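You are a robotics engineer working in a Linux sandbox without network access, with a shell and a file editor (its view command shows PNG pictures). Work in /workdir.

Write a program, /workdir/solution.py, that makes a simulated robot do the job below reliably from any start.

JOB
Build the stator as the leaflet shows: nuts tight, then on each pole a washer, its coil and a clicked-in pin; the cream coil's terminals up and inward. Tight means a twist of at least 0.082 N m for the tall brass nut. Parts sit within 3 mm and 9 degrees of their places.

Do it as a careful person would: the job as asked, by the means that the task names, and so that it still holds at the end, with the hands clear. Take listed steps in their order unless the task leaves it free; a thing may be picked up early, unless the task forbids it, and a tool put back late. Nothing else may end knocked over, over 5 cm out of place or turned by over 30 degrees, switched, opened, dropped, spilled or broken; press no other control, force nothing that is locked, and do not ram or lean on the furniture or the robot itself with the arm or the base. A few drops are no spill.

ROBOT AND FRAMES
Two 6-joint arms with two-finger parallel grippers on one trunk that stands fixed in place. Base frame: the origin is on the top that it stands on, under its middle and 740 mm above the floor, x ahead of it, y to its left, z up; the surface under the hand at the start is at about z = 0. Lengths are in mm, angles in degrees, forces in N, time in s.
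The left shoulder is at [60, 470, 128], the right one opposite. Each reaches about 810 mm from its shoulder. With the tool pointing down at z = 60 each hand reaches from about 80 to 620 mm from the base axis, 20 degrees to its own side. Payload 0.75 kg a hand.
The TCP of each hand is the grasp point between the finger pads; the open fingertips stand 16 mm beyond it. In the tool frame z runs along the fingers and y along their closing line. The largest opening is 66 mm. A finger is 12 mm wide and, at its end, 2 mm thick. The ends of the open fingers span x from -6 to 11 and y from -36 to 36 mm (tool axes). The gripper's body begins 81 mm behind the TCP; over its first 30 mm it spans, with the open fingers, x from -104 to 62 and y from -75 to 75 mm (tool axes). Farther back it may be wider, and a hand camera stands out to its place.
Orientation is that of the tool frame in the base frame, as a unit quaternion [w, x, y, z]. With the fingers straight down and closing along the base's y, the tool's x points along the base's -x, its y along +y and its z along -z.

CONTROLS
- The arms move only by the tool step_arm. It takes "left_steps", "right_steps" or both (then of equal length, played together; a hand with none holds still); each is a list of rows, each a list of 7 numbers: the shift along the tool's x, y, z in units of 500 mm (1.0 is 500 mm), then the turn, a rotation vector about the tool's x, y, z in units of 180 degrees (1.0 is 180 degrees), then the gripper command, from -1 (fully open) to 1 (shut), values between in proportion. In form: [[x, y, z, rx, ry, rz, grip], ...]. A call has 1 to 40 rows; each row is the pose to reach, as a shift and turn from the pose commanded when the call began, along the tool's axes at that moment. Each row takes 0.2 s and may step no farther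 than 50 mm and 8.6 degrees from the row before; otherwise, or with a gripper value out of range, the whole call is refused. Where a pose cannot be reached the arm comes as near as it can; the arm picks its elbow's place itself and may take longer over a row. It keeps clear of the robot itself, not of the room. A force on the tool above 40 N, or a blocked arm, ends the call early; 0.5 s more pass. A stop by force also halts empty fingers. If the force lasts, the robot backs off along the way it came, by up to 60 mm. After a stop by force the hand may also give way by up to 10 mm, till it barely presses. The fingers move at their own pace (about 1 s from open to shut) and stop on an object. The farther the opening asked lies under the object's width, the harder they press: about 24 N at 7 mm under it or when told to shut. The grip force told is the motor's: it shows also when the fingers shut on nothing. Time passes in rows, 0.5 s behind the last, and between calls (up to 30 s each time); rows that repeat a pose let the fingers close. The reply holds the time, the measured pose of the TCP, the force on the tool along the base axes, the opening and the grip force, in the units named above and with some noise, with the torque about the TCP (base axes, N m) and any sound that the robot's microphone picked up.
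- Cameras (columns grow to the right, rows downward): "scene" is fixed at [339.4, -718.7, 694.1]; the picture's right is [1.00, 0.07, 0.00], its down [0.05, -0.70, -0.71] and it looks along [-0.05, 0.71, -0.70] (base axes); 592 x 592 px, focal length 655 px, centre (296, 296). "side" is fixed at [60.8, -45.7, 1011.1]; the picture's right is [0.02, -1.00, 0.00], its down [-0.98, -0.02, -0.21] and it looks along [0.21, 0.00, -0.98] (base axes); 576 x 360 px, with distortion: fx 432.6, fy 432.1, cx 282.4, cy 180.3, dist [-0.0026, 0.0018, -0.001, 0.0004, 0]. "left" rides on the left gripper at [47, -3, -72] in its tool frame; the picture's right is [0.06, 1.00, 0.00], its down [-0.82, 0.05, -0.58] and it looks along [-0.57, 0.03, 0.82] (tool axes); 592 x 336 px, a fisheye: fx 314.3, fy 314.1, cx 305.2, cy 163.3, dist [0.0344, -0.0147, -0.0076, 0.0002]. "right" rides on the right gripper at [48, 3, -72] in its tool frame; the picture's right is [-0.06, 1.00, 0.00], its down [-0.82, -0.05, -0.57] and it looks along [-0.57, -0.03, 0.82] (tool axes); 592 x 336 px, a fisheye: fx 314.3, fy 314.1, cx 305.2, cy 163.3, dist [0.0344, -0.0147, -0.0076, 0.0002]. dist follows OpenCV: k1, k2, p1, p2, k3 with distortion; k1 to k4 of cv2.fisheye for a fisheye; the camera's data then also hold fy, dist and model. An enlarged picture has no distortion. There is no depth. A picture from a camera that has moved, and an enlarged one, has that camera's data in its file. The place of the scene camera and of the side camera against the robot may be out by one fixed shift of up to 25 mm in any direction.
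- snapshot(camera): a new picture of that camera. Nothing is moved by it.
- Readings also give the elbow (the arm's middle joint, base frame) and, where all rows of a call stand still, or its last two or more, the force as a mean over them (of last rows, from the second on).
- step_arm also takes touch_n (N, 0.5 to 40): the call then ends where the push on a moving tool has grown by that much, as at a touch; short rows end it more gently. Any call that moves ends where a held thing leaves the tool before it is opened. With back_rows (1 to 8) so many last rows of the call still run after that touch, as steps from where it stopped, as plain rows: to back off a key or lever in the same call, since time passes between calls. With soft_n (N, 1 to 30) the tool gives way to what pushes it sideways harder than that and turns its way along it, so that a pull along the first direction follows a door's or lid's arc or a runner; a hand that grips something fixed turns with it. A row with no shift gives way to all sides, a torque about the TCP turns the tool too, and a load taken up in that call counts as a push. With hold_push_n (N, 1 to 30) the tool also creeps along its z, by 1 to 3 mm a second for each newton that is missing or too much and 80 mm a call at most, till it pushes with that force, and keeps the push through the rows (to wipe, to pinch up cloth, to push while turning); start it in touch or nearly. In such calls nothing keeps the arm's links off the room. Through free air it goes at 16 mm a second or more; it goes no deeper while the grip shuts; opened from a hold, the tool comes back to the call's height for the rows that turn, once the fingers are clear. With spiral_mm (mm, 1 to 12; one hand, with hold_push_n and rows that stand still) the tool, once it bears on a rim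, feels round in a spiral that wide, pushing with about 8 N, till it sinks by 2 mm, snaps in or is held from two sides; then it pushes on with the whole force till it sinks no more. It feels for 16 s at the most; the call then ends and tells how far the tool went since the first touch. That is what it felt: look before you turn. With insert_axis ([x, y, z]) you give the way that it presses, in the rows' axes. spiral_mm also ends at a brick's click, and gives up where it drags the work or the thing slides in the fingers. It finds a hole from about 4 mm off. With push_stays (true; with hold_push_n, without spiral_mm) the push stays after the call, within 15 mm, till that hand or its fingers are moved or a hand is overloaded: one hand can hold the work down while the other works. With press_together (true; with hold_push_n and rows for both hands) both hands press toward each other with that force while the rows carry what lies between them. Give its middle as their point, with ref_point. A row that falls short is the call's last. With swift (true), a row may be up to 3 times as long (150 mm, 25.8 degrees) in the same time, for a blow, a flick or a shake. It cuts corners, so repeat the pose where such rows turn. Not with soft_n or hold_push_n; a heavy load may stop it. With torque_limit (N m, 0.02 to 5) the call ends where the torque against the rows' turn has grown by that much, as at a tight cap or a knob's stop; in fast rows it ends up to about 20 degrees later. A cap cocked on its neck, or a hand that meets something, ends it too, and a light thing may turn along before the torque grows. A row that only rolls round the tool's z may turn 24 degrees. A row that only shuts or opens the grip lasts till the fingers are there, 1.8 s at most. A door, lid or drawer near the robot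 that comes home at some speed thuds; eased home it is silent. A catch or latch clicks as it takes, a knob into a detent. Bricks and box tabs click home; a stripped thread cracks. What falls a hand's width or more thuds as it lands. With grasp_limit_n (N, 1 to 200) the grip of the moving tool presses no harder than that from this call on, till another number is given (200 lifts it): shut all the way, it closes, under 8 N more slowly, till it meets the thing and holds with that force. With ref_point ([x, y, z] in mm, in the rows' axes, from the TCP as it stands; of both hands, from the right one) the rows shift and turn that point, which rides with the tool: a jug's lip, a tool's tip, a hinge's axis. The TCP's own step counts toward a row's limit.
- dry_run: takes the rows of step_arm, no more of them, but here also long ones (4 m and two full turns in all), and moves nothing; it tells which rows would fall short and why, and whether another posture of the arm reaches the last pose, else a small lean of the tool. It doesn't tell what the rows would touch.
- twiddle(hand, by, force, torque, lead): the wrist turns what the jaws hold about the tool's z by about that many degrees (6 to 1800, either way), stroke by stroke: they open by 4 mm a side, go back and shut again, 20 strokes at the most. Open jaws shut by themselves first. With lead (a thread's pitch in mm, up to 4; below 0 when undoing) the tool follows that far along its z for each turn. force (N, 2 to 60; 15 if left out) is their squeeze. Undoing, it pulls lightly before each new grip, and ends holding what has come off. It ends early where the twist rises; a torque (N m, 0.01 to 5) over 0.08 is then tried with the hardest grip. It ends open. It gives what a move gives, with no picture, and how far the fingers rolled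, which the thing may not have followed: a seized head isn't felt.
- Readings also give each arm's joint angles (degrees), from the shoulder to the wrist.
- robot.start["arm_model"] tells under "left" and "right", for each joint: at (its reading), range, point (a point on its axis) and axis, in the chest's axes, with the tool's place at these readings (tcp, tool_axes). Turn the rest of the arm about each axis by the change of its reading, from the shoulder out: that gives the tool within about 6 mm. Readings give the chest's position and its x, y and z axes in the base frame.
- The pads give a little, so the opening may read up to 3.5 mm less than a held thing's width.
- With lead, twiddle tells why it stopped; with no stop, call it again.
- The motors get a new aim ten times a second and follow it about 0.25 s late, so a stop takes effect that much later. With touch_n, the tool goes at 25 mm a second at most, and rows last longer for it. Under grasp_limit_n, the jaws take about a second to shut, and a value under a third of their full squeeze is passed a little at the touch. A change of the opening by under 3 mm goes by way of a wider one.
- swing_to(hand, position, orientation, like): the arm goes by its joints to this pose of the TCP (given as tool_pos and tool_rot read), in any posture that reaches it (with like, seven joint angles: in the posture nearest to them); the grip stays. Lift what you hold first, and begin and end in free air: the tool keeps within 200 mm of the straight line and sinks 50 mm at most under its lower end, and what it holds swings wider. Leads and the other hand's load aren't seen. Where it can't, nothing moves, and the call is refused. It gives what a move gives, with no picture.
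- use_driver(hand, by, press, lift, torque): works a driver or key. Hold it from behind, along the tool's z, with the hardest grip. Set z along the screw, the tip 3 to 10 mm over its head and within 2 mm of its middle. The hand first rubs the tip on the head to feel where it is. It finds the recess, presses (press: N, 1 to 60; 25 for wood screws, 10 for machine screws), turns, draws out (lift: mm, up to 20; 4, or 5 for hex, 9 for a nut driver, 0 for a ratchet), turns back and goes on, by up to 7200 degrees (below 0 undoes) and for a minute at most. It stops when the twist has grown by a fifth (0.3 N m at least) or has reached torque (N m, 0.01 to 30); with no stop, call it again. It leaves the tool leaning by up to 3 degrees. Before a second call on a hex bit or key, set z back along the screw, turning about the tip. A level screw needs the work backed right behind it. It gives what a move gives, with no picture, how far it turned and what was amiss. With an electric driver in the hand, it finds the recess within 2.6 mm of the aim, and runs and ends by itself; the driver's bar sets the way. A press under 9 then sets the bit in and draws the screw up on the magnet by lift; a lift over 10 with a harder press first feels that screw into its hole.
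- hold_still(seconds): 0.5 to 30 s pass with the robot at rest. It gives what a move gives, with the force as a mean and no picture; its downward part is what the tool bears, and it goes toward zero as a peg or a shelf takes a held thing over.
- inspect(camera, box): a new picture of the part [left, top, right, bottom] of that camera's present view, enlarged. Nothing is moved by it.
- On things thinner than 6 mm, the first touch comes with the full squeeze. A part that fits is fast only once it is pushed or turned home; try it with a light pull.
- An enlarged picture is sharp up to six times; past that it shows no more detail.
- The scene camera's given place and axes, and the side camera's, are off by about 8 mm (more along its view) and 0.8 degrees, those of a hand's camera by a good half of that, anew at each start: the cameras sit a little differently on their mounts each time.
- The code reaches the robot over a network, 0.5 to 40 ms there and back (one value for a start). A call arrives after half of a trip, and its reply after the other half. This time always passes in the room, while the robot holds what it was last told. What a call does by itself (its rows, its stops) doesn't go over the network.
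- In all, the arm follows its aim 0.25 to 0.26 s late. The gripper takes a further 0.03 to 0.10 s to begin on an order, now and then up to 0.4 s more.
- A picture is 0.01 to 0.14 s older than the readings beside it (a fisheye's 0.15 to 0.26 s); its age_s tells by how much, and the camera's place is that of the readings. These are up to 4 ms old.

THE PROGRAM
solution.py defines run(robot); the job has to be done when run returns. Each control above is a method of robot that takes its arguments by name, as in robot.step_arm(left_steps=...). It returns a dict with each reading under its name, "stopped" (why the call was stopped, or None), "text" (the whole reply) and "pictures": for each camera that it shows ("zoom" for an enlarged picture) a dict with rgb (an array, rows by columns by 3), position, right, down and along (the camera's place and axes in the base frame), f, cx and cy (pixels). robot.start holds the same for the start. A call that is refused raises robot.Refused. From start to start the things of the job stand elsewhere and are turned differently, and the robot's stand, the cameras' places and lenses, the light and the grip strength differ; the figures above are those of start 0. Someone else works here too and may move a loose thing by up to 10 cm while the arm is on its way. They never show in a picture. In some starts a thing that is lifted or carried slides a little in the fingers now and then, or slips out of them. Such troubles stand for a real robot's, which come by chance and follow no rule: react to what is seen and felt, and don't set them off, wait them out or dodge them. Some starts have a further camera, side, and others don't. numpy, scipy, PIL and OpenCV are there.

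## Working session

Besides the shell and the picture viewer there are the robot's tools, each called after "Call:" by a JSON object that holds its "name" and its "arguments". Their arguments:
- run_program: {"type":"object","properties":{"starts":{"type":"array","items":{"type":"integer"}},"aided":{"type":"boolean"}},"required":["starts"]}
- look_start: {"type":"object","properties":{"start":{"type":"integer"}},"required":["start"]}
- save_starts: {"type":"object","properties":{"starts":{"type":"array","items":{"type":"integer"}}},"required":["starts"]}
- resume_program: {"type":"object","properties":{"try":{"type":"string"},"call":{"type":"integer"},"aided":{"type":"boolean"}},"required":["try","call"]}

Start 0 reads:
time: 0.0
left_tool_pos: [327.7, 134.6, 236.0]
left_tool_rot: [-0.004, 0.001, 1.0, 0.005]
left_force: [1.3, -0.2, -0.4]
left_moment: [0.01, -0.02, -0.02]
left_grip_width: 65.9
left_grasp_force: 0.1
left_joint angles: [51.4, 14.6, 0.0, 69.2, 0.0, 96.9, 51.3]
left_elbow: [143.1, 365.9, 403.0]
right_tool_pos: [333.8, -118.5, 235.7]
right_tool_rot: [-0.004, -0.002, 1.0, -0.005]
right_force: [-1.0, 0.2, 0.1]
right_moment: [0.01, -0.06, 0.03]
right_grip_width: 65.9
right_grasp_force: 0.1
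right_joint angles: [52.1, 18.4, 0.0, 63.7, 0.1, 98.7, 51.8]
right_elbow: [152.9, -351.0, 394.1]
chest position: [-0.0, -0.1, 128.0]
chest axes: [[1.0, -0.0002, 0.0], [0.0002, 1.0, 0.0], [0.0, 0.0, 1.0]]
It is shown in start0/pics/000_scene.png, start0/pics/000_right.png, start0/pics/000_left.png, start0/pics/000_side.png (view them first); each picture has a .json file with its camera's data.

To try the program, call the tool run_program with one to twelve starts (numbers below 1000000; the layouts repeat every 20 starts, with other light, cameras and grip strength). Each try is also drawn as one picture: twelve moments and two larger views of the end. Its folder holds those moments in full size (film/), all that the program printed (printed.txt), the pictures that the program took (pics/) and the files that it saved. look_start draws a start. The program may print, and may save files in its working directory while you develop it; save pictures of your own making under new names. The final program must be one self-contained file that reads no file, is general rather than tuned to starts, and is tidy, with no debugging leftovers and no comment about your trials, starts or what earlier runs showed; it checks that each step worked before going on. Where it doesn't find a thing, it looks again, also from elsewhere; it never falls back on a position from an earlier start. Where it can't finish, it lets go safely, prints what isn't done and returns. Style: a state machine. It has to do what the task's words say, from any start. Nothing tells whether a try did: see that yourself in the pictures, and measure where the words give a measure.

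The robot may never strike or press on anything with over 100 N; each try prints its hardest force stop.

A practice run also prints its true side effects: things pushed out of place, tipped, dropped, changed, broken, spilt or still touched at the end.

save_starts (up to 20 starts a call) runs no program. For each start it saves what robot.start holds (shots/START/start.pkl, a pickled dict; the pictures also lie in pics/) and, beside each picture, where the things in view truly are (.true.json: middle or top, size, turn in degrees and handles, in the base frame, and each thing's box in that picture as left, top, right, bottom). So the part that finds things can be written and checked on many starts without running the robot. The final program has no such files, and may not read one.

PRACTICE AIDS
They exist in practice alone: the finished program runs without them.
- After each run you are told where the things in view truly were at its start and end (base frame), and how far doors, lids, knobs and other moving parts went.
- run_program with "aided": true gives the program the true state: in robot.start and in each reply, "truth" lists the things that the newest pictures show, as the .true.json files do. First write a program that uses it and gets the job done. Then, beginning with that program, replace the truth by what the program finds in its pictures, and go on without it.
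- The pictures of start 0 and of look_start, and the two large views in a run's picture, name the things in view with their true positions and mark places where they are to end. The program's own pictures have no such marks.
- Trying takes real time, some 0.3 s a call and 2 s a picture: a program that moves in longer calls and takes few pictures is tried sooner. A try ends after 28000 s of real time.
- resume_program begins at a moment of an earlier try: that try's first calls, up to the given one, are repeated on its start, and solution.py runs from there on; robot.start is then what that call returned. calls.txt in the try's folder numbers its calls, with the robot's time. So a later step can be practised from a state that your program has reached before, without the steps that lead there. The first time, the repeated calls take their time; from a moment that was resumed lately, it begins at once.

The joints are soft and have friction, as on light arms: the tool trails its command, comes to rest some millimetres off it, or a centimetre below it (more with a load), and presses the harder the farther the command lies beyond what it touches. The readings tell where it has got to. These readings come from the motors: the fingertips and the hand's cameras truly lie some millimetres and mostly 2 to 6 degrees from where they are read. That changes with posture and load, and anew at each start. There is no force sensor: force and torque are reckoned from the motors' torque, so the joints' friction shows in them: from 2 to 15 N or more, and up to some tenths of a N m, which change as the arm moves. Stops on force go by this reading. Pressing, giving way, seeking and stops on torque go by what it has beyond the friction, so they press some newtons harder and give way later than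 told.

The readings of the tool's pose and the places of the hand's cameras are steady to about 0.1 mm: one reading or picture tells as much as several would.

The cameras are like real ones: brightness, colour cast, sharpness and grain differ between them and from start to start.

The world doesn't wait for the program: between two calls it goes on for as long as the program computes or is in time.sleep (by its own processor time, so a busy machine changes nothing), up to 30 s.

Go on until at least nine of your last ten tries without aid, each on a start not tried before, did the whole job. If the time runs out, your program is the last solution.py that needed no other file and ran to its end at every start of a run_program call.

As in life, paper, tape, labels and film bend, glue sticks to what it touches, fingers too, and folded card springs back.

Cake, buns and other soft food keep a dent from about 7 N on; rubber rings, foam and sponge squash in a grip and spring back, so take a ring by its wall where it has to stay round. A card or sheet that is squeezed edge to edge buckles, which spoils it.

```bash
cd /workdir; ls -laR . | head -50; cat start0/pics/*.json | head -150; python3 -V; nproc; free -g
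```

```text
.:
total 16
drwxr-xr-x  4 agent agent 4096 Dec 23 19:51 .
drwxr-xr-x 22 root  root  4096 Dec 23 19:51 ..
drwxr-xr-x  2 agent agent 4096 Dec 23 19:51 pics
drwxr-xr-x  3 agent agent 4096 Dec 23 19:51 start0

./pics:
total 8
drwxr-xr-x 2 agent agent 4096 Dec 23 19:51 .
drwxr-xr-x 4 agent agent 4096 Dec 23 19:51 ..

./start0:
total 12
drwxr-xr-x 3 agent agent 4096 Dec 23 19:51 .
drwxr-xr-x 4 agent agent 4096 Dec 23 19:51 ..
drwxr-xr-x 2 agent agent 4096 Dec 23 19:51 pics

./start0/pics:
total 1576
drwxr-xr-x 2 agent agent   4096 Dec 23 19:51 .
drwxr-xr-x 3 agent agent   4096 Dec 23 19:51 ..
-rw-r--r-- 1 agent agent    270 Jan  1  1970 000_left.json
-rw-r--r-- 1 agent agent 329223 Jan  1  1970 000_left.png
-rw-r--r-- 1 agent agent    275 Jan  1  1970 000_right.json
-rw-r--r-- 1 agent agent 316628 Jan  1  1970 000_right.png
-rw-r--r-- 1 agent agent    193 Jan  1  1970 000_scene.json
-rw-r--r-- 1 agent agent 606272 Jan  1  1970 000_scene.png
-rw-r--r-- 1 agent agent    273 Jan  1  1970 000_side.json
-rw-r--r-- 1 agent agent 326376 Jan  1  1970 000_side.png
{"position": [279.4, 131.1, 308.4], "right": [-0.0578, 0.9983, 0.0104], "down": [0.8207, 0.0415, 0.57], "along": [0.5685, 0.0415, -0.8216], "f": 314.3, "cx": 305.2, "cy": 163.3, "fy": 314.1, "dist": [0.0344, -0.0147, -0.0076, 0.0002], "model": "fisheye", "age_s": 0.252}{"position": [286.7, -115.6, 307.2], "right": [0.0571, 0.9983, -0.0113], "down": [0.8218, -0.0406, 0.5683], "along": [0.5669, -0.0417, -0.8227], "f": 314.3, "cx": 305.2, "cy": 163.3, "fy": 314.1, "dist": [0.0344, -0.0147, -0.0076, 0.0002], "model": "fisheye", "age_s": 0.175}{"position": [339.4, -718.7, 694.1], "right": [0.9974, 0.0727, 0.0], "down": [0.0512, -0.7023, -0.71], "along": [-0.0516, 0.7082, -0.7042], "f": 655.0, "cx": 296.0, "cy": 296.0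, "age_s": 0.022}{"position": [60.8, -45.7, 1011.1], "right": [0.0165, -0.9999, 0.0], "down": [-0.9774, -0.0162, -0.2106], "along": [0.2105, 0.0035, -0.9776], "f": 432.6, "cx": 282.4, "cy": 180.3, "fy": 432.1, "dist": [-0.0026, 0.0018, -0.001, 0.0004, 0], "model": "radial", "age_s": 0.034}Python 3.13.15
2
               total        used        free      shared  buff/cache   available
Mem:               3           0           3           0           0           3
Swap:              0           0           0
```

View /workdir/start0/pics/000_scene.png

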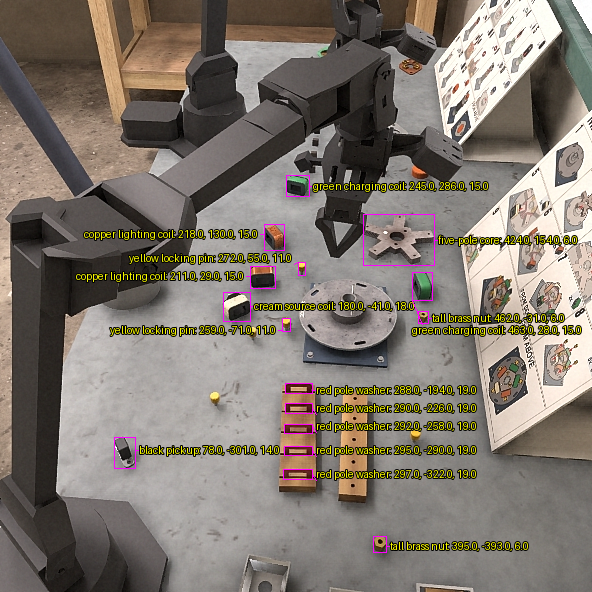

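View /workdir/start0/pics/000_right.png

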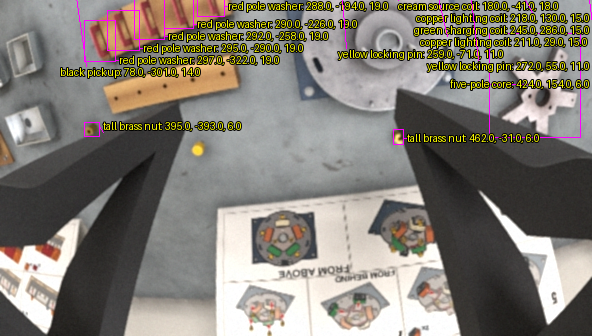

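View /workdir/start0/pics/000_left.png

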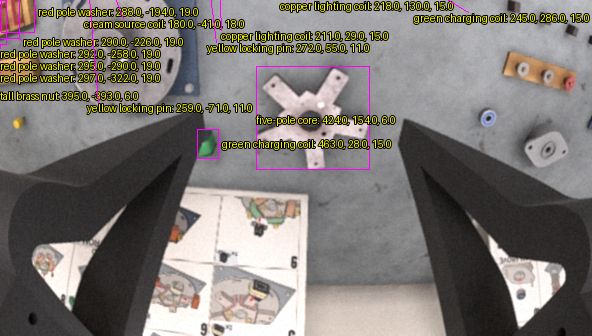

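View /workdir/start0/pics/000_side.png

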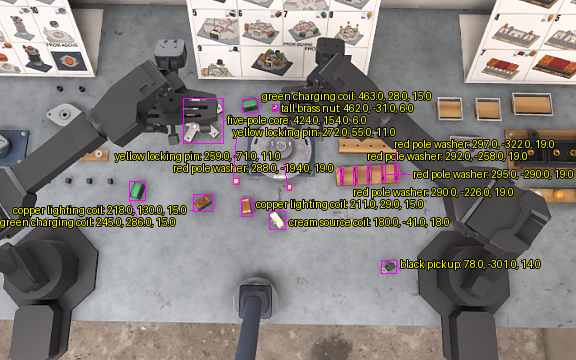

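Call:
{"name": "save_starts", "arguments": {"starts": [0,1,2,3,4,5,6,7,8,9,10,11,12,13,14,15,16,17,18,19]}}

```text
shots/0: start.pkl, pics/000_scene.true.json, pics/000_right.true.json, pics/000_left.true.json, pics/000_side.true.json
shots/1: start.pkl, pics/000_scene.true.json, pics/000_right.true.json, pics/000_left.true.json, pics/000_side.true.json
shots/2: start.pkl, pics/000_scene.true.json, pics/000_right.true.json, pics/000_left.true.json, pics/000_side.true.json
shots/3: start.pkl, pics/000_scene.true.json, pics/000_right.true.json, pics/000_left.true.json, pics/000_side.true.json
shots/4: start.pkl, pics/000_scene.true.json, pics/000_right.true.json, pics/000_left.true.json, pics/000_side.true.json
shots/5: start.pkl, pics/000_scene.true.json, pics/000_right.true.json, pics/000_left.true.json, pics/000_side.true.json
shots/6: start.pkl, pics/000_scene.true.json, pics/000_right.true.json, pics/000_left.true.json, pics/000_side.true.json
shots/7: start.pkl, pics/000_scene.true.json, pics/000_right.true.json, pics/000_left.true.json, pics/000_side.true.json
shots/8: start.pkl, pics/000_scene.true.json, pics/000_right.true.json, pics/000_left.true.json, pics/000_side.true.json
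shots/9: start.pkl, pics/000_scene.true.json, pics/000_right.true.json, pics/000_left.true.json, pics/000_side.true.json
shots/10: start.pkl, pics/000_scene.true.json, pics/000_right.true.json, pics/000_left.true.json, pics/000_side.true.json
shots/11: start.pkl, pics/000_scene.true.json, pics/000_right.true.json, pics/000_left.true.json, pics/000_side.true.json
shots/12: start.pkl, pics/000_scene.true.json, pics/000_right.true.json, pics/000_left.true.json, pics/000_side.true.json
shots/13: start.pkl, pics/000_scene.true.json, pics/000_right.true.json, pics/000_left.true.json, pics/000_side.true.json
shots/14: start.pkl, pics/000_scene.true.json, pics/000_right.true.json, pics/000_left.true.json, pics/000_side.true.json
shots/15: start.pkl, pics/000_scene.true.json, pics/000_right.true.json, pics/000_left.true.json, pics/000_side.true.json
shots/16: start.pkl, pics/000_scene.true.json, pics/000_right.true.json, pics/000_left.true.json, pics/000_side.true.json
shots/17: start.pkl, pics/000_scene.true.json, pics/000_right.true.json, pics/000_left.true.json, pics/000_side.true.json
shots/18: start.pkl, pics/000_scene.true.json, pics/000_right.true.json, pics/000_left.true.json, pics/000_side.true.json
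shots/19: start.pkl, pics/000_scene.true.json, pics/000_right.true.json, pics/000_left.true.json, pics/000_side.true.json
```

```bash
cd /workdir; ls -R shots | head -40; ls pics | head; pip list 2>/dev/null; which gcc g++ cc
```

```text
shots:
0
1
10
11
12
13
14
15
16
17
18
19
2
3
4
5
6
7
8
9

shots/0:
pics
start.pkl

shots/0/pics:
000_left.json
000_left.png
000_left.true.json
000_right.json
000_right.png
000_right.true.json
000_scene.json
000_scene.png
000_scene.true.json
000_side.json
000_side.png
000_side.true.json
which: no gcc in (/usr/local/sbin:/usr/local/bin:/usr/sbin:/usr/bin:/sbin:/bin)
which: no g++ in (/usr/local/sbin:/usr/local/bin:/usr/sbin:/usr/bin:/sbin:/bin)
which: no cc in (/usr/local/sbin:/usr/local/bin:/usr/sbin:/usr/bin:/sbin:/bin)
```

```bash
cd /workdir; cat shots/0/pics/000_scene.true.json; echo; cat shots/0/pics/000_side.true.json; echo; python3 -c "
import pickle, numpy as np
d=pickle.load(open('shots/0/start.pkl','rb'))
for k,v in d.items():
    if k=='pictures':
        for c,p in v.items(): print(c,{a:(b if a!='rgb' else b.shape) for a,b in p.items()})
    else: print(k,v)
import cv2, scipy, PIL
print(cv2.__version__, scipy.__version__, PIL.__version__, np.__version__)
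"; python3 -c "help('modules')" 2>/dev/null | tail -90
```

```text
{"time_s": 0.0, "things": [{"name": "five-pole core", "centre": [424.0, 154.0, 6.0], "size": [123.0, 117.0, 12.0], "yaw": -114.0, "tilt": 0, "foot_top_z": [0.0, 12.0], "box": [363, 214, 434, 265]}, {"name": "red pole washer", "centre": [288.0, -194.0, 19.0], "size": [2.0, 35.0, 27.0], "yaw": -86.0, "tilt": 0, "foot_top_z": [5.0, 32.0], "box": [285, 383, 312, 393]}, {"name": "cream source coil", "centre": [180.0, -41.0, 18.0], "size": [22.0, 37.0, 36.0], "yaw": -53.0, "tilt": 0, "foot_top_z": [0.0, 36.0], "box": [223, 292, 250, 321]}, {"name": "red pole washer", "centre": [290.0, -226.0, 19.0], "size": [2.0, 35.0, 27.0], "yaw": -86.0, "tilt": 0, "foot_top_z": [5.0, 32.0], "box": [285, 403, 312, 413]}, {"name": "copper lighting coil", "centre": [218.0, 130.0, 15.0], "size": [19.0, 38.0, 30.0], "yaw": 35.0, "tilt": 0, "foot_top_z": [0.0, 30.0], "box": [264, 224, 284, 250]}, {"name": "red pole washer", "centre": [292.0, -258.0, 19.0], "size": [2.0, 35.0, 27.0], "yaw": -86.0, "tilt": 0, "foot_top_z": [5.0, 32.0], "box": [284, 424, 312, 433]}, {"name": "green charging coil", "centre": [245.0, 286.0, 15.0], "size": [19.0, 38.0, 30.0], "yaw": 74.0, "tilt": 0, "foot_top_z": [0.0, 30.0], "box": [286, 175, 309, 196]}, {"name": "red pole washer", "centre": [295.0, -290.0, 19.0], "size": [2.0, 35.0, 27.0], "yaw": -86.0, "tilt": 0, "foot_top_z": [5.0, 32.0], "box": [284, 446, 312, 455]}, {"name": "green charging coil", "centre": [463.0, 28.0, 15.0], "size": [19.0, 38.0, 30.0], "yaw": 13.0, "tilt": 0, "foot_top_z": [0.0, 30.0], "box": [412, 272, 432, 300]}, {"name": "red pole washer", "centre": [297.0, -322.0, 19.0], "size": [2.0, 35.0, 27.0], "yaw": -86.0, "tilt": 0, "foot_top_z": [5.0, 32.0], "box": [283, 469, 312, 479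]}, {"name": "copper lighting coil", "centre": [211.0, 29.0, 15.0], "size": [19.0, 38.0, 30.0], "yaw": -79.0, "tilt": 0, "foot_top_z": [0.0, 30.0], "box": [250, 266, 275, 288]}, {"name": "black pickup", "centre": [78.0, -301.0, 14.0], "size": [38.0, 13.0, 27.0], "yaw": 126.0, "tilt": 0, "foot_top_z": [0.0, 27.0], "box": [114, 437, 135, 468]}, {"name": "tall brass nut", "centre": [462.0, -31.0, 6.0], "size": [12.0, 14.0, 12.0], "yaw": 74.0, "tilt": 0, "foot_top_z": [0.0, 12.0], "box": [418, 311, 428, 323]}, {"name": "tall brass nut", "centre": [395.0, -393.0, 6.0], "size": [12.0, 14.0, 12.0], "yaw": 136.0, "tilt": 0, "foot_top_z": [0.0, 12.0], "box": [373, 536, 386, 552]}, {"name": "yellow locking pin", "centre": [259.0, -71.0, 11.0], "size": [12.0, 12.0, 22.0], "yaw": -61.0, "tilt": 0, "foot_top_z": [0.0, 22.0], "box": [282, 318, 290, 331]}, {"name": "yellow locking pin", "centre": [272.0, 55.0, 11.0], "size": [12.0, 12.0, 22.0], "yaw": 102.0, "tilt": 0, "foot_top_z": [0.0, 22.0], "box": [298, 262, 305, 275]}]}
{"time_s": 0.0, "things": [{"name": "five-pole core", "centre": [424.0, 154.0, 6.0], "size": [123.0, 117.0, 12.0], "yaw": -114.0, "tilt": 0, "foot_top_z": [0.0, 12.0], "box": [183, 98, 223, 143]}, {"name": "red pole washer", "centre": [288.0, -194.0, 19.0], "size": [2.0, 35.0, 27.0], "yaw": -86.0, "tilt": 0, "foot_top_z": [5.0, 32.0], "box": [340, 168, 343, 184]}, {"name": "cream source coil", "centre": [180.0, -41.0, 18.0], "size": [22.0, 37.0, 36.0], "yaw": -53.0, "tilt": 0, "foot_top_z": [0.0, 36.0], "box": [269, 211, 285, 229]}, {"name": "red pole washer", "centre": [290.0, -226.0, 19.0], "size": [2.0, 35.0, 27.0], "yaw": -86.0, "tilt": 0, "foot_top_z": [5.0, 32.0], "box": [353, 167, 357, 183]}, {"name": "copper lighting coil", "centre": [218.0, 130.0, 15.0],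 "size": [19.0, 38.0, 30.0], "yaw": 35.0, "tilt": 0, "foot_top_z": [0.0, 30.0], "box": [193, 194, 212, 211]}, {"name": "red pole washer", "centre": [292.0, -258.0, 19.0], "size": [2.0, 35.0, 27.0], "yaw": -86.0, "tilt": 0, "foot_top_z": [5.0, 32.0], "box": [367, 166, 371, 182]}, {"name": "green charging coil", "centre": [245.0, 286.0, 15.0], "size": [19.0, 38.0, 30.0], "yaw": 74.0, "tilt": 0, "foot_top_z": [0.0, 30.0], "box": [129, 181, 145, 200]}, {"name": "red pole washer", "centre": [295.0, -290.0, 19.0], "size": [2.0, 35.0, 27.0], "yaw": -86.0, "tilt": 0, "foot_top_z": [5.0, 32.0], "box": [381, 165, 385, 181]}, {"name": "green charging coil", "centre": [463.0, 28.0, 15.0], "size": [19.0, 38.0, 30.0], "yaw": 13.0, "tilt": 0, "foot_top_z": [0.0, 30.0], "box": [242, 99, 258, 112]}, {"name": "red pole washer", "centre": [297.0, -322.0, 19.0], "size": [2.0, 35.0, 27.0], "yaw": -86.0, "tilt": 0, "foot_top_z": [5.0, 32.0], "box": [394, 165, 398, 180]}, {"name": "copper lighting coil", "centre": [211.0, 29.0, 15.0], "size": [19.0, 38.0, 30.0], "yaw": -79.0, "tilt": 0, "foot_top_z": [0.0, 30.0], "box": [241, 198, 252, 216]}, {"name": "black pickup", "centre": [78.0, -301.0, 14.0], "size": [38.0, 13.0, 27.0], "yaw": 126.0, "tilt": 0, "foot_top_z": [0.0, 27.0], "box": [381, 260, 396, 273]}, {"name": "tall brass nut", "centre": [462.0, -31.0, 6.0], "size": [12.0, 14.0, 12.0], "yaw": 74.0, "tilt": 0, "foot_top_z": [0.0, 12.0], "box": [272, 104, 277, 111]}, {"name": "tall brass nut", "centre": [395.0, -393.0, 6.0], "size": [12.0, 14.0, 12.0], "yaw": 136.0, "tilt": 0, "foot_top_z": [0.0, 12.0]}, {"name": "yellow locking pin", "centre": [259.0, -71.0, 11.0], "size": [12.0, 12.0, 22.0], "yaw": -61.0, "tilt": 0, "foot_top_z": [0.0, 22.0], "box": [287, 184, 291, 190]}, {"name": "yellow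 locking pin", "centre": [272.0, 55.0, 11.0], "size": [12.0, 12.0, 22.0], "yaw": 102.0, "tilt": 0, "foot_top_z": [0.0, 22.0], "box": [233, 178, 239, 184]}]}
stopped None
text time: 0.0
left_tool_pos: [327.7, 134.6, 236.0]
left_tool_rot: [-0.004, 0.001, 1.0, 0.005]
left_force: [1.3, -0.2, -0.4]
left_moment: [0.01, -0.02, -0.02]
left_grip_width: 65.9
left_grasp_force: 0.1
left_joint angles: [51.4, 14.6, 0.0, 69.2, 0.0, 96.9, 51.3]
left_elbow: [143.1, 365.9, 403.0]
right_tool_pos: [333.8, -118.5, 235.7]
right_tool_rot: [-0.004, -0.002, 1.0, -0.005]
right_force: [-1.0, 0.2, 0.1]
right_moment: [0.01, -0.06, 0.03]
right_grip_width: 65.9
right_grasp_force: 0.1
right_joint angles: [52.1, 18.4, 0.0, 63.7, 0.1, 98.7, 51.8]
right_elbow: [152.9, -351.0, 394.1]
chest position: [-0.0, -0.1, 128.0]
chest axes: [[1.0, -0.0002, 0.0], [0.0002, 1.0, 0.0], [0.0, 0.0, 1.0]]
time 0.0
left_tool_pos [327.7, 134.6, 236.0]
left_tool_rot [-0.004, 0.001, 1.0, 0.005]
left_force [1.3, -0.2, -0.4]
left_moment [0.01, -0.02, -0.02]
left_grip_width 65.9
left_grasp_force 0.1
left_joint angles [51.4, 14.6, 0.0, 69.2, 0.0, 96.9, 51.3]
left_elbow [143.1, 365.9, 403.0]
right_tool_pos [333.8, -118.5, 235.7]
right_tool_rot [-0.004, -0.002, 1.0, -0.005]
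right_force [-1.0, 0.2, 0.1]
right_moment [0.01, -0.06, 0.03]
right_grip_width 65.9
right_grasp_force 0.1
right_joint angles [52.1, 18.4, 0.0, 63.7, 0.1, 98.7, 51.8]
right_elbow [152.9, -351.0, 394.1]
chest position [-0.0, -0.1, 128.0]
chest axes [[1.0, -0.0002, 0.0], [0.0002, 1.0, 0.0], [0.0, 0.0, 1.0]]
scene {'position': array([ 339.4, -718.7,  694.1]), 'right': array([0.9974, 0.0727, 0.    ]), 'down': array([ 0.0512, -0.7023, -0.71  ]), 'along': array([-0.0516,  0.7082, -0.7042]), 'f': 655.0, 'cx': 296.0, 'cy': 296.0, 'age_s': 0.022, 'rgb': (592, 592, 3)}
right {'position': array([ 286.7, -115.6,  307.2]), 'right': array([ 0.0571,  0.9983, -0.0113]), 'down': array([ 0.8218, -0.0406,  0.5683]), 'along': array([ 0.5669, -0.0417, -0.8227]), 'f': 314.3, 'cx': 305.2, 'cy': 163.3, 'fy': 314.1, 'dist': array([ 0.0344, -0.0147, -0.0076,  0.0002]), 'model': 'fisheye', 'age_s': 0.175, 'rgb': (336, 592, 3)}
left {'position': array([279.4, 131.1, 308.4]), 'right': array([-0.0578,  0.9983,  0.0104]), 'down': array([0.8207, 0.0415, 0.57  ]), 'along': array([ 0.5685,  0.0415, -0.8216]), 'f': 314.3, 'cx': 305.2, 'cy': 163.3, 'fy': 314.1, 'dist': array([ 0.0344, -0.0147, -0.0076,  0.0002]), 'model': 'fisheye', 'age_s': 0.252, 'rgb': (336, 592, 3)}
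side {'position': array([  60.8,  -45.7, 1011.1]), 'right': array([ 0.0165, -0.9999,  0.    ]), 'down': array([-0.9774, -0.0162, -0.2106]), 'along': array([ 0.2105,  0.0035, -0.9776]), 'f': 432.6, 'cx': 282.4, 'cy': 180.3, 'fy': 432.1, 'dist': array([-0.0026,  0.0018, -0.001 ,  0.0004,  0.    ]), 'model': 'radial', 'age_s': 0.034, 'rgb': (360, 576, 3)}
arm_model {'left': {'at': [51.39, 14.6, 0.0, 69.18, -0.02, 96.95, 51.29], 'range': [[-175.0, 175.0], [-104.0, 70.0], [0.0, 0.0], [2.0, 178.0], [-175.0, 175.0], [-105.0, 126.0], [-175.0, 175.0]], 'point': [[60.0, 470.0, -48.0], [60.0, 470.0, 0.0], [60.0, 470.0, 0.0], [143.1, 365.9, 275.3], [267.2, 210.5, 297.0], [329.2, 132.8, 307.8], [328.4, 133.9, 203.1]], 'axis': [[0.0, 0.0, -1.0], [0.7814, 0.624, 0.0], [0.0, 0.0, 0.0], [0.7814, 0.624, 0.0], [-0.6203, 0.7768, -0.1084], [0.7814, 0.624, 0.0004], [0.0076, -0.0101, 0.9999]], 'slides': [False, False, False, False, False, False, False], 'tcp': [327.8, 134.9, 108.1], 'tool_axes': [[-1.0, 0.0009, 0.0068], [0.0009, 0.9999, 0.0101], [-0.0068, 0.0101, -0.9999]]}, 'right': {'at': [52.08, 18.37, 0.0, 63.72, 0.06, 98.73, 51.84], 'range': [[-175.0, 175.0], [-104.0, 70.0], [0.0, 0.0], [2.0, 178.0], [-175.0, 175.0], [-105.0, 126.0], [-175.0, 175.0]], 'point': [[60.0, -470.0, -48.0], [60.0, -470.0, 0.0], [60.0, -470.0, 0.0], [152.8, -350.8, 266.0], [274.6, -194.6, 293.5], [335.4, -116.4, 307.3], [334.4, -117.5, 202.6]], 'axis': [[0.0, 0.0, 1.0], [-0.7889, 0.6145, 0.0], [0.0, 0.0, 0.0], [-0.7889, 0.6145, 0.0], [0.6087, 0.7814, 0.1377], [-0.789, 0.6144, 0.0011], [-0.0096, -0.0106, -0.9999]], 'slides': [False, False, False, False, False, False, False], 'tcp': [333.6, -118.5, 107.6], 'tool_axes': [[-1.0, -0.0035, 0.0089], [-0.0036, 0.9999, -0.0106], [-0.0089, -0.0106, -0.9999]]}}
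4.12.0 1.16.1 12.3.0 2.3.5

Please wait a moment while I gather a list of all available modules...

OpenGL              _stat               fcntl               readline
PIL                 _statistics         filecmp             reprlib
__future__          _string             fileinput           resource
__hello__           _strptime           fnmatch             rlcompleter
__phello__          _struct             fractions           robot_link
_abc                _suggestions        fsspec              runpy
_aix_support        _symtable           ftplib              sched
_android_support    _sysconfig          functools           scipy
_apple_support      _sysconfigdata__linux_x86_64-linux-gnu gc                  secrets
_ast                _testbuffer         genericpath         select
_asyncio            _testcapi           getopt              selectors
_bisect             _testclinic         getpass             shelve
_blake2             _testclinic_limited gettext             shlex
_bz2                _testexternalinspection glfw                shutil
_codecs             _testimportmultiple glob                signal
_codecs_cn          _testinternalcapi   graphlib            site
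_codecs_hk          _testlimitedcapi    grp                 smtplib
_codecs_iso2022     _testmultiphase     gzip                socket
_codecs_jp          _testsinglephase    hashlib             socketserver
_codecs_kr          _thread             heapq               sqlite3
_codecs_tw          _threading_local    hmac                sre_compile
_collections        _tokenize           html                sre_constants
_collections_abc    _tracemalloc        http                sre_parse
_colorize           _typing             idlelib             ssl
_compat_pickle      _uuid               imaplib             stat
_compression        _warnings           importlib           statistics
_contextvars        _weakref            importlib_resources string
_csv                _weakrefset         inspect             stringprep
_ctypes             _xxtestfuzz         io                  struct
_ctypes_test        _zoneinfo           ipaddress           subprocess
_curses             abc                 itertools           symtable
_curses_panel       absl                json                sys
_datetime           antigravity         keyword             sysconfig
_dbm                argparse            linecache           syslog
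_decimal            array               locale              tabnanny
_elementtree        ast                 logging             tarfile
_functools          asyncio             lzma                tempfile
_gdbm               atexit              mailbox             termios
_hashlib            base64              marshal             test
_heapq              bdb                 math                textwrap
_imp                binascii            mimetypes           this
_interpchannels     bisect              mmap                threading
_interpqueues       builtins            modulefinder        time
_interpreters       bz2                 mujoco              timeit
_io                 cProfile            multiprocessing     tkinter
_ios_support        calendar            netrc               token
_json               cmath               ntpath              tokenize
_locale             cmd                 nturl2path          tomllib
_lsprof             code                numbers             trace
_lzma               codecs              numpy               traceback
_markupbase         codeop              opcode              tracemalloc
_md5                collections         operator            tty
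_multibytecodec     colorsys            optparse            turtle
_multiprocessing    compileall          os                  turtledemo
_opcode             concurrent          pathlib             types
_opcode_metadata    configparser        pdb                 typing
_operator           contextlib          pickle              typing_extensions
_osx_support        contextvars         pickletools         unicodedata
_pickle             copy                pkgutil             unittest
_posixshmem         copyreg             platform            urllib
_posixsubprocess    csv                 plistlib            uuid
_py_abc             ctypes              poplib              venv
_pydatetime         curses              posix               warnings
_pydecimal          cv2                 posixpath           wave
_pyio               dataclasses         pprint              weakref
_pylong             datetime            profile             webbrowser
_pyrepl             dbm                 pstats              wsgiref
_queue              decimal             pty                 xml
_random             difflib             pwd                 xmlrpc
_sha1               dis                 py_compile          xxlimited
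_sha2               doctest             pyclbr              xxlimited_35
_sha3               email               pydoc               xxsubtype
_signal             encodings           pydoc_data          zipapp
_sitebuiltins       ensurepip           pyexpat             zipfile
_socket             enum                queue               zipimport
_sqlite3            errno               quopri              zipp
_sre                etils               random              zlib
_ssl                faulthandler        re                  zoneinfo

Enter any module name to get more help.  Or, type "modules spam" to search
for modules whose name or summary contain the string "spam".
```

View /workdir/shots/0/pics/000_scene.png

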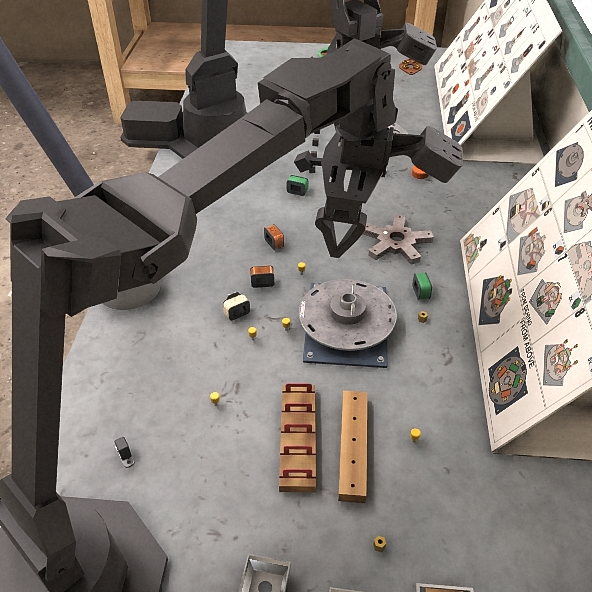

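```bash
cd /workdir; cat > solution.py <<'EOF'
import numpy as np, cv2, pickle
def run(robot):
    def sv(name, r, cam='zoom'):
        p = r['pictures'][cam]
        cv2.imwrite(name+'.png', p['rgb'][:,:,::-1])
        print(name, {k:(v if k!='rgb' else v.shape) for k,v in p.items()})
    r = robot.inspect(camera='side', box=[180,0,380,100]); sv('z_leaf_side', r)
    print(r['text'])
    print([k for k in r])
    r = robot.inspect(camera='side', box=[180,0,280,90]); sv('z_leaf_side1', r)
    r = robot.inspect(camera='side', box=[280,0,380,90]); sv('z_leaf_side2', r)
    r = robot.inspect(camera='scene', box=[450,120,592,460]); sv('z_leaf_scene', r)
    r = robot.inspect(camera='scene', box=[290,265,405,375]); sv('z_plate', r)
    r = robot.inspect(camera='scene', box=[355,200,445,290]); sv('z_core', r)
    r = robot.inspect(camera='scene', box=[215,255,305,345]); sv('z_coils', r)
    r = robot.inspect(camera='scene', box=[265,380,385,500]); sv('z_rack', r)
    r = robot.inspect(camera='scene', box=[95,420,155,480]); sv('z_pickup', r)
    r = robot.inspect(camera='right', box=[210,190,450,336]); sv('z_leaf_r', r)
    print(robot.start.get('truth'))
EOF
```

```text
(no output)
```

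Call:
{"name": "run_program", "arguments": {"starts": [0], "aided": true}}

```text
start 0: the program ran to its end; ended at 1 s after 10 calls; force stops 0; side effects: none; picture: runs/002_start0/film.png
truly, at the start (base frame, mm): five-pole core middle [424.0, 154.0, 6.0], turned -114.0 degrees; red pole washer middle [288.0, -194.0, 19.0], turned -86.0 degrees; cream source coil middle [180.0, -41.0, 18.0], turned -53.0 degrees; red pole washer middle [290.0, -226.0, 19.0], turned -86.0 degrees; copper lighting coil middle [218.0, 130.0, 15.0], turned 35.0 degrees; red pole washer middle [292.0, -258.0, 19.0], turned -86.0 degrees; green charging coil middle [245.0, 286.0, 15.0], turned 74.0 degrees; red pole washer middle [295.0, -290.0, 19.0], turned -86.0 degrees; green charging coil middle [463.0, 28.0, 15.0], turned 13.0 degrees; red pole washer middle [297.0, -322.0, 19.0], turned -86.0 degrees; copper lighting coil middle [211.0, 29.0, 15.0], turned -79.0 degrees; black pickup middle [78.0, -301.0, 14.0], turned 126.0 degrees; tall brass nut middle [462.0, -31.0, 6.0], turned 74.0 degrees; tall brass nut middle [395.0, -393.0, 6.0], turned 136.0 degrees; yellow locking pin middle [259.0, -71.0, 11.0], turned -61.0 degrees; yellow locking pin middle [272.0, 55.0, 11.0], turned 102.0 degrees
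truly, at the end (base frame, mm): five-pole core middle [424.0, 154.0, 6.0], turned -114.0 degrees; red pole washer middle [288.0, -194.0, 19.0], turned -86.0 degrees; cream source coil middle [180.0, -41.0, 18.0], turned -53.0 degrees; red pole washer middle [290.0, -226.0, 19.0], turned -86.0 degrees; copper lighting coil middle [218.0, 130.0, 15.0], turned 35.0 degrees; red pole washer middle [292.0, -258.0, 19.0], turned -86.0 degrees; green charging coil middle [245.0, 286.0, 15.0], turned 74.0 degrees; red pole washer middle [295.0, -290.0, 19.0], turned -86.0 degrees; green charging coil middle [463.0, 28.0, 15.0], turned 13.0 degrees; red pole washer middle [297.0, -322.0, 19.0], turned -86.0 degrees; copper lighting coil middle [211.0, 29.0, 15.0], turned -79.0 degrees; black pickup middle [78.0, -301.0, 14.0], turned 126.0 degrees; tall brass nut middle [462.0, -31.0, 6.0], turned 74.0 degrees; tall brass nut middle [395.0, -393.0, 6.0], turned 136.0 degrees; yellow locking pin middle [259.0, -71.0, 11.0], turned -61.0 degrees; yellow locking pin middle [272.0, 55.0, 11.0], turned 102.0 degrees
, -115.4,  307.2]), 'right': array([ 0.0566,  0.9984, -0.0113]), 'down': array([ 0.8218, -0.0402,  0.5683]), 'along': array([ 0.567 , -0.0415, -0.8227]), 'f': 661.2, 'cx': 228.2, 'cy': 50.5, 'age_s': 0.169, 'rgb': (592, 592, 3)}
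[{'name': 'five-pole core', 'centre': [424.0, 154.0, 6.0], 'size': [123.0, 117.0, 12.0], 'yaw': -114.0, 'tilt': 0, 'foot_top_z': [0.0, 12.0]}, {'name': 'red pole washer', 'centre': [288.0, -194.0, 19.0], 'size': [2.0, 35.0, 27.0], 'yaw': -86.0, 'tilt': 0, 'foot_top_z': [5.0, 32.0]}, {'name': 'cream source coil', 'centre': [180.0, -41.0, 18.0], 'size': [22.0, 37.0, 36.0], 'yaw': -53.0, 'tilt': 0, 'foot_top_z': [0.0, 36.0]}, {'name': 'red pole washer', 'centre': [290.0, -226.0, 19.0], 'size': [2.0, 35.0, 27.0], 'yaw': -86.0, 'tilt': 0, 'foot_top_z': [5.0, 32.0]}, {'name': 'copper lighting coil', 'centre': [218.0, 130.0, 15.0], 'size': [19.0, 38.0, 30.0], 'yaw': 35.0, 'tilt': 0, 'foot_top_z': [0.0, 30.0]}, {'name': 'red pole washer', 'centre': [292.0, -258.0, 19.0], 'size': [2.0, 35.0, 27.0], 'yaw': -86.0, 'tilt': 0, 'foot_top_z': [5.0, 32.0]}, {'name': 'green charging coil', 'centre': [245.0, 286.0, 15.0], 'size': [19.0, 38.0, 30.0], 'yaw': 74.0, 'tilt': 0, 'foot_top_z': [0.0, 30.0]}, {'name': 'red pole washer', 'centre': [295.0, -290.0, 19.0], 'size': [2.0, 35.0, 27.0], 'yaw': -86.0, 'tilt': 0, 'foot_top_z': [5.0, 32.0]}, {'name': 'green charging coil', 'centre': [463.0, 28.0, 15.0], 'size': [19.0, 38.0, 30.0], 'yaw': 13.0, 'tilt': 0, 'foot_top_z': [0.0, 30.0]}, {'name': 'red pole washer', 'centre': [297.0, -322.0, 19.0], 'size': [2.0, 35.0, 27.0], 'yaw': -86.0, 'tilt': 0, 'foot_top_z': [5.0, 32.0]}, {'name': 'copper lighting coil', 'centre': [211.0, 29.0, 15.0], 'size': [19.0, 38.0, 30.0], 'yaw': -79.0, 'tilt': 0, 'foot_top_z': [0.0, 30.0]}, {'name': 'black pickup', 'centre': [78.0, -301.0, 14.0], 'size': [38.0, 13.0, 27.0], 'yaw': 126.0, 'tilt': 0, 'foot_top_z': [0.0, 27.0]}, {'name': 'tall brass nut', 'centre': [462.0, -31.0, 6.0], 'size': [12.0, 14.0, 12.0], 'yaw': 74.0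, 'tilt': 0, 'foot_top_z': [0.0, 12.0]}, {'name': 'tall brass nut', 'centre': [395.0, -393.0, 6.0], 'size': [12.0, 14.0, 12.0], 'yaw': 136.0, 'tilt': 0, 'foot_top_z': [0.0, 12.0]}, {'name': 'yellow locking pin', 'centre': [259.0, -71.0, 11.0], 'size': [12.0, 12.0, 22.0], 'yaw': -61.0, 'tilt': 0, 'foot_top_z': [0.0, 22.0]}, {'name': 'yellow locking pin', 'centre': [272.0, 55.0, 11.0], 'size': [12.0, 12.0, 22.0], 'yaw': 102.0, 'tilt': 0, 'foot_top_z': [0.0, 22.0]}]
```

```bash
cd /workdir; ls -R runs/002_start0; cat runs/002_start0/calls.txt; head -c 3000 runs/002_start0/printed.txt
```

```text
runs/002_start0:
calls.txt
film
film.png
pics
printed.txt
solution.py
z_coils.png
z_core.png
z_leaf_r.png
z_leaf_scene.png
z_leaf_side.png
z_leaf_side1.png
z_leaf_side2.png
z_pickup.png
z_plate.png
z_rack.png

runs/002_start0/film:
00_0s.png
01_0s.png
02_0s.png
03_0s.png
04_0s.png
05_0s.png
06_1s.png
07_1s.png
08_1s.png
09_1s.png
10_1s.png
11_1s.png

runs/002_start0/pics:
000_left.json
000_left.png
000_right.json
000_right.png
000_scene.json
000_scene.png
000_side.json
000_side.png
001_zoom.json
001_zoom.png
002_zoom.json
002_zoom.png
003_zoom.json
003_zoom.png
004_zoom.json
004_zoom.png
005_zoom.json
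005_zoom.png
006_zoom.json
006_zoom.png
007_zoom.json
007_zoom.png
008_zoom.json
008_zoom.png
009_zoom.json
009_zoom.png
010_zoom.json
010_zoom.png
1 0.1 s inspect
2 0.1 s inspect
3 0.1 s inspect
4 0.2 s inspect
5 0.2 s inspect
6 0.3 s inspect
7 0.4 s inspect
8 0.4 s inspect
9 0.5 s inspect
10 0.5 s inspect
z_leaf_side {'position': array([  60.8,  -45.7, 1011.1]), 'right': array([ 0.0165, -0.9999,  0.    ]), 'down': array([-0.9774, -0.0162, -0.2106]), 'along': array([ 0.2105,  0.0035, -0.9776]), 'f': 1245.9, 'cx': 294.9, 'cy': 532.4, 'age_s': 0.017, 'rgb': (358, 576, 3)}
2.88 times; it has an f, cx and cy of its own
['stopped', 'text', '2.88 times; it has an f, cx and cy of its own', 'truth', 'pictures']
z_leaf_side1 {'position': array([  60.8,  -45.7, 1011.1]), 'right': array([ 0.0165, -0.9999,  0.    ]), 'down': array([-0.9774, -0.0162, -0.2106]), 'along': array([ 0.2105,  0.0035, -0.9776]), 'f': 1723.3, 'cx': 496.7, 'cy': 718.4, 'age_s': 0.034, 'rgb': (358, 576, 3)}
z_leaf_side2 {'position': array([  60.8,  -45.7, 1011.1]), 'right': array([ 0.0165, -0.9999,  0.    ]), 'down': array([-0.9774, -0.0162, -0.2106]), 'along': array([ 0.2105,  0.0035, -0.9776]), 'f': 1721.7, 'cx': 98.5, 'cy': 717.7, 'age_s': 0.017, 'rgb': (358, 576, 3)}
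z_leaf_scene {'position': array([ 339.4, -718.7,  694.1]), 'right': array([0.9974, 0.0727, 0.    ]), 'down': array([ 0.0512, -0.7023, -0.71  ]), 'along': array([-0.0516,  0.7082, -0.7042]), 'f': 1140.5, 'cx': 76.6, 'cy': 306.4, 'age_s': 0.021, 'rgb': (592, 592, 3)}
z_plate {'position': array([ 339.4, -718.7,  694.1]), 'right': array([0.9974, 0.0727, 0.    ]), 'down': array([ 0.0512, -0.7023, -0.71  ]), 'along': array([-0.0516,  0.7082, -0.7042]), 'f': 3371.8, 'cx': 30.9, 'cy': 172.5, 'age_s': 0.038, 'rgb': (592, 592, 3)}
z_core {'position': array([ 339.4, -718.7,  694.1]), 'right': array([0.9974, 0.0727, 0.    ]), 'down': array([ 0.0512, -0.7023, -0.71  ]), 'along': array([-0.0516,  0.7082, -0.7042]), 'f': 4308.5, 'cx': -388.1, 'cy': 631.5, 'age_s': 0.041, 'rgb': (592, 592, 3)}
z_coils {'position': array([ 339.4, -718.7,  694.1]), 'right': array([0.9974, 0.0727, 0.    ]), 'down': array([ 0.0512, -0.7023, -0.71  ]), 'along': array([-0.0516,  0.7082, -0.7042]), 'f': 4308.5, 'cx': 532.8, 'cy': 269.7, 'age_s': 0.024, 'rgb': (592, 592, 3)}
z_rack {'position': array([ 339.4, -718.7,  694.1]), 'right': array([0.9974, 0.0727, 0.    ]), 'down': array([ 0.0512, -0.7023, -0.71  ]), 'along': array([-0.0516,  0.7082, -0.7042]), 'f': 3231.3, 'cx': 152.9, 'cy': -414.4, 'age_s': 0.04, 'rgb': (592, 592, 3)}
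z_pickup {'position': array([ 339.4, -718.7,  694.1]), 'right': array([0.9974, 0.0727, 0.    ]), 'down': array([ 0.0512, -0.7023, -0.71  ]), 'along': array([-0.0516,  0.7082, -0.7042]), 'f': 6462.7, 'cx': 1983.2, 'cy': -1223.5, 'age_s': 0.033, 'rgb': (592, 592, 3)}
z_leaf_r {'position': array([ 286.6, -115.4,  307.2]), 'right': array([ 0.0566,  0.9984, -0.0113]), 'down': array([ 0.8218, -0.0402,  0.5683]), 'along': array([ 0.567 , -0.0415, -0.8227]), 'f': 661.2, 'cx': 228.2, 'cy': 50.5, 'age_s': 0.169, 'rgb': (592, 592, 3)}
[{'name': 'five-pole core', 'centre': [424.0, 154.0, 6.0], 'size': [123.0, 117.0, 12.0], 'yaw': -114.0, 'tilt': 0, 'foot_top_z': [0.0, 12.0]}, {'name': 'red pole washer', 'centre': [288.0, -194.0, 19.0], 'size': [2
```

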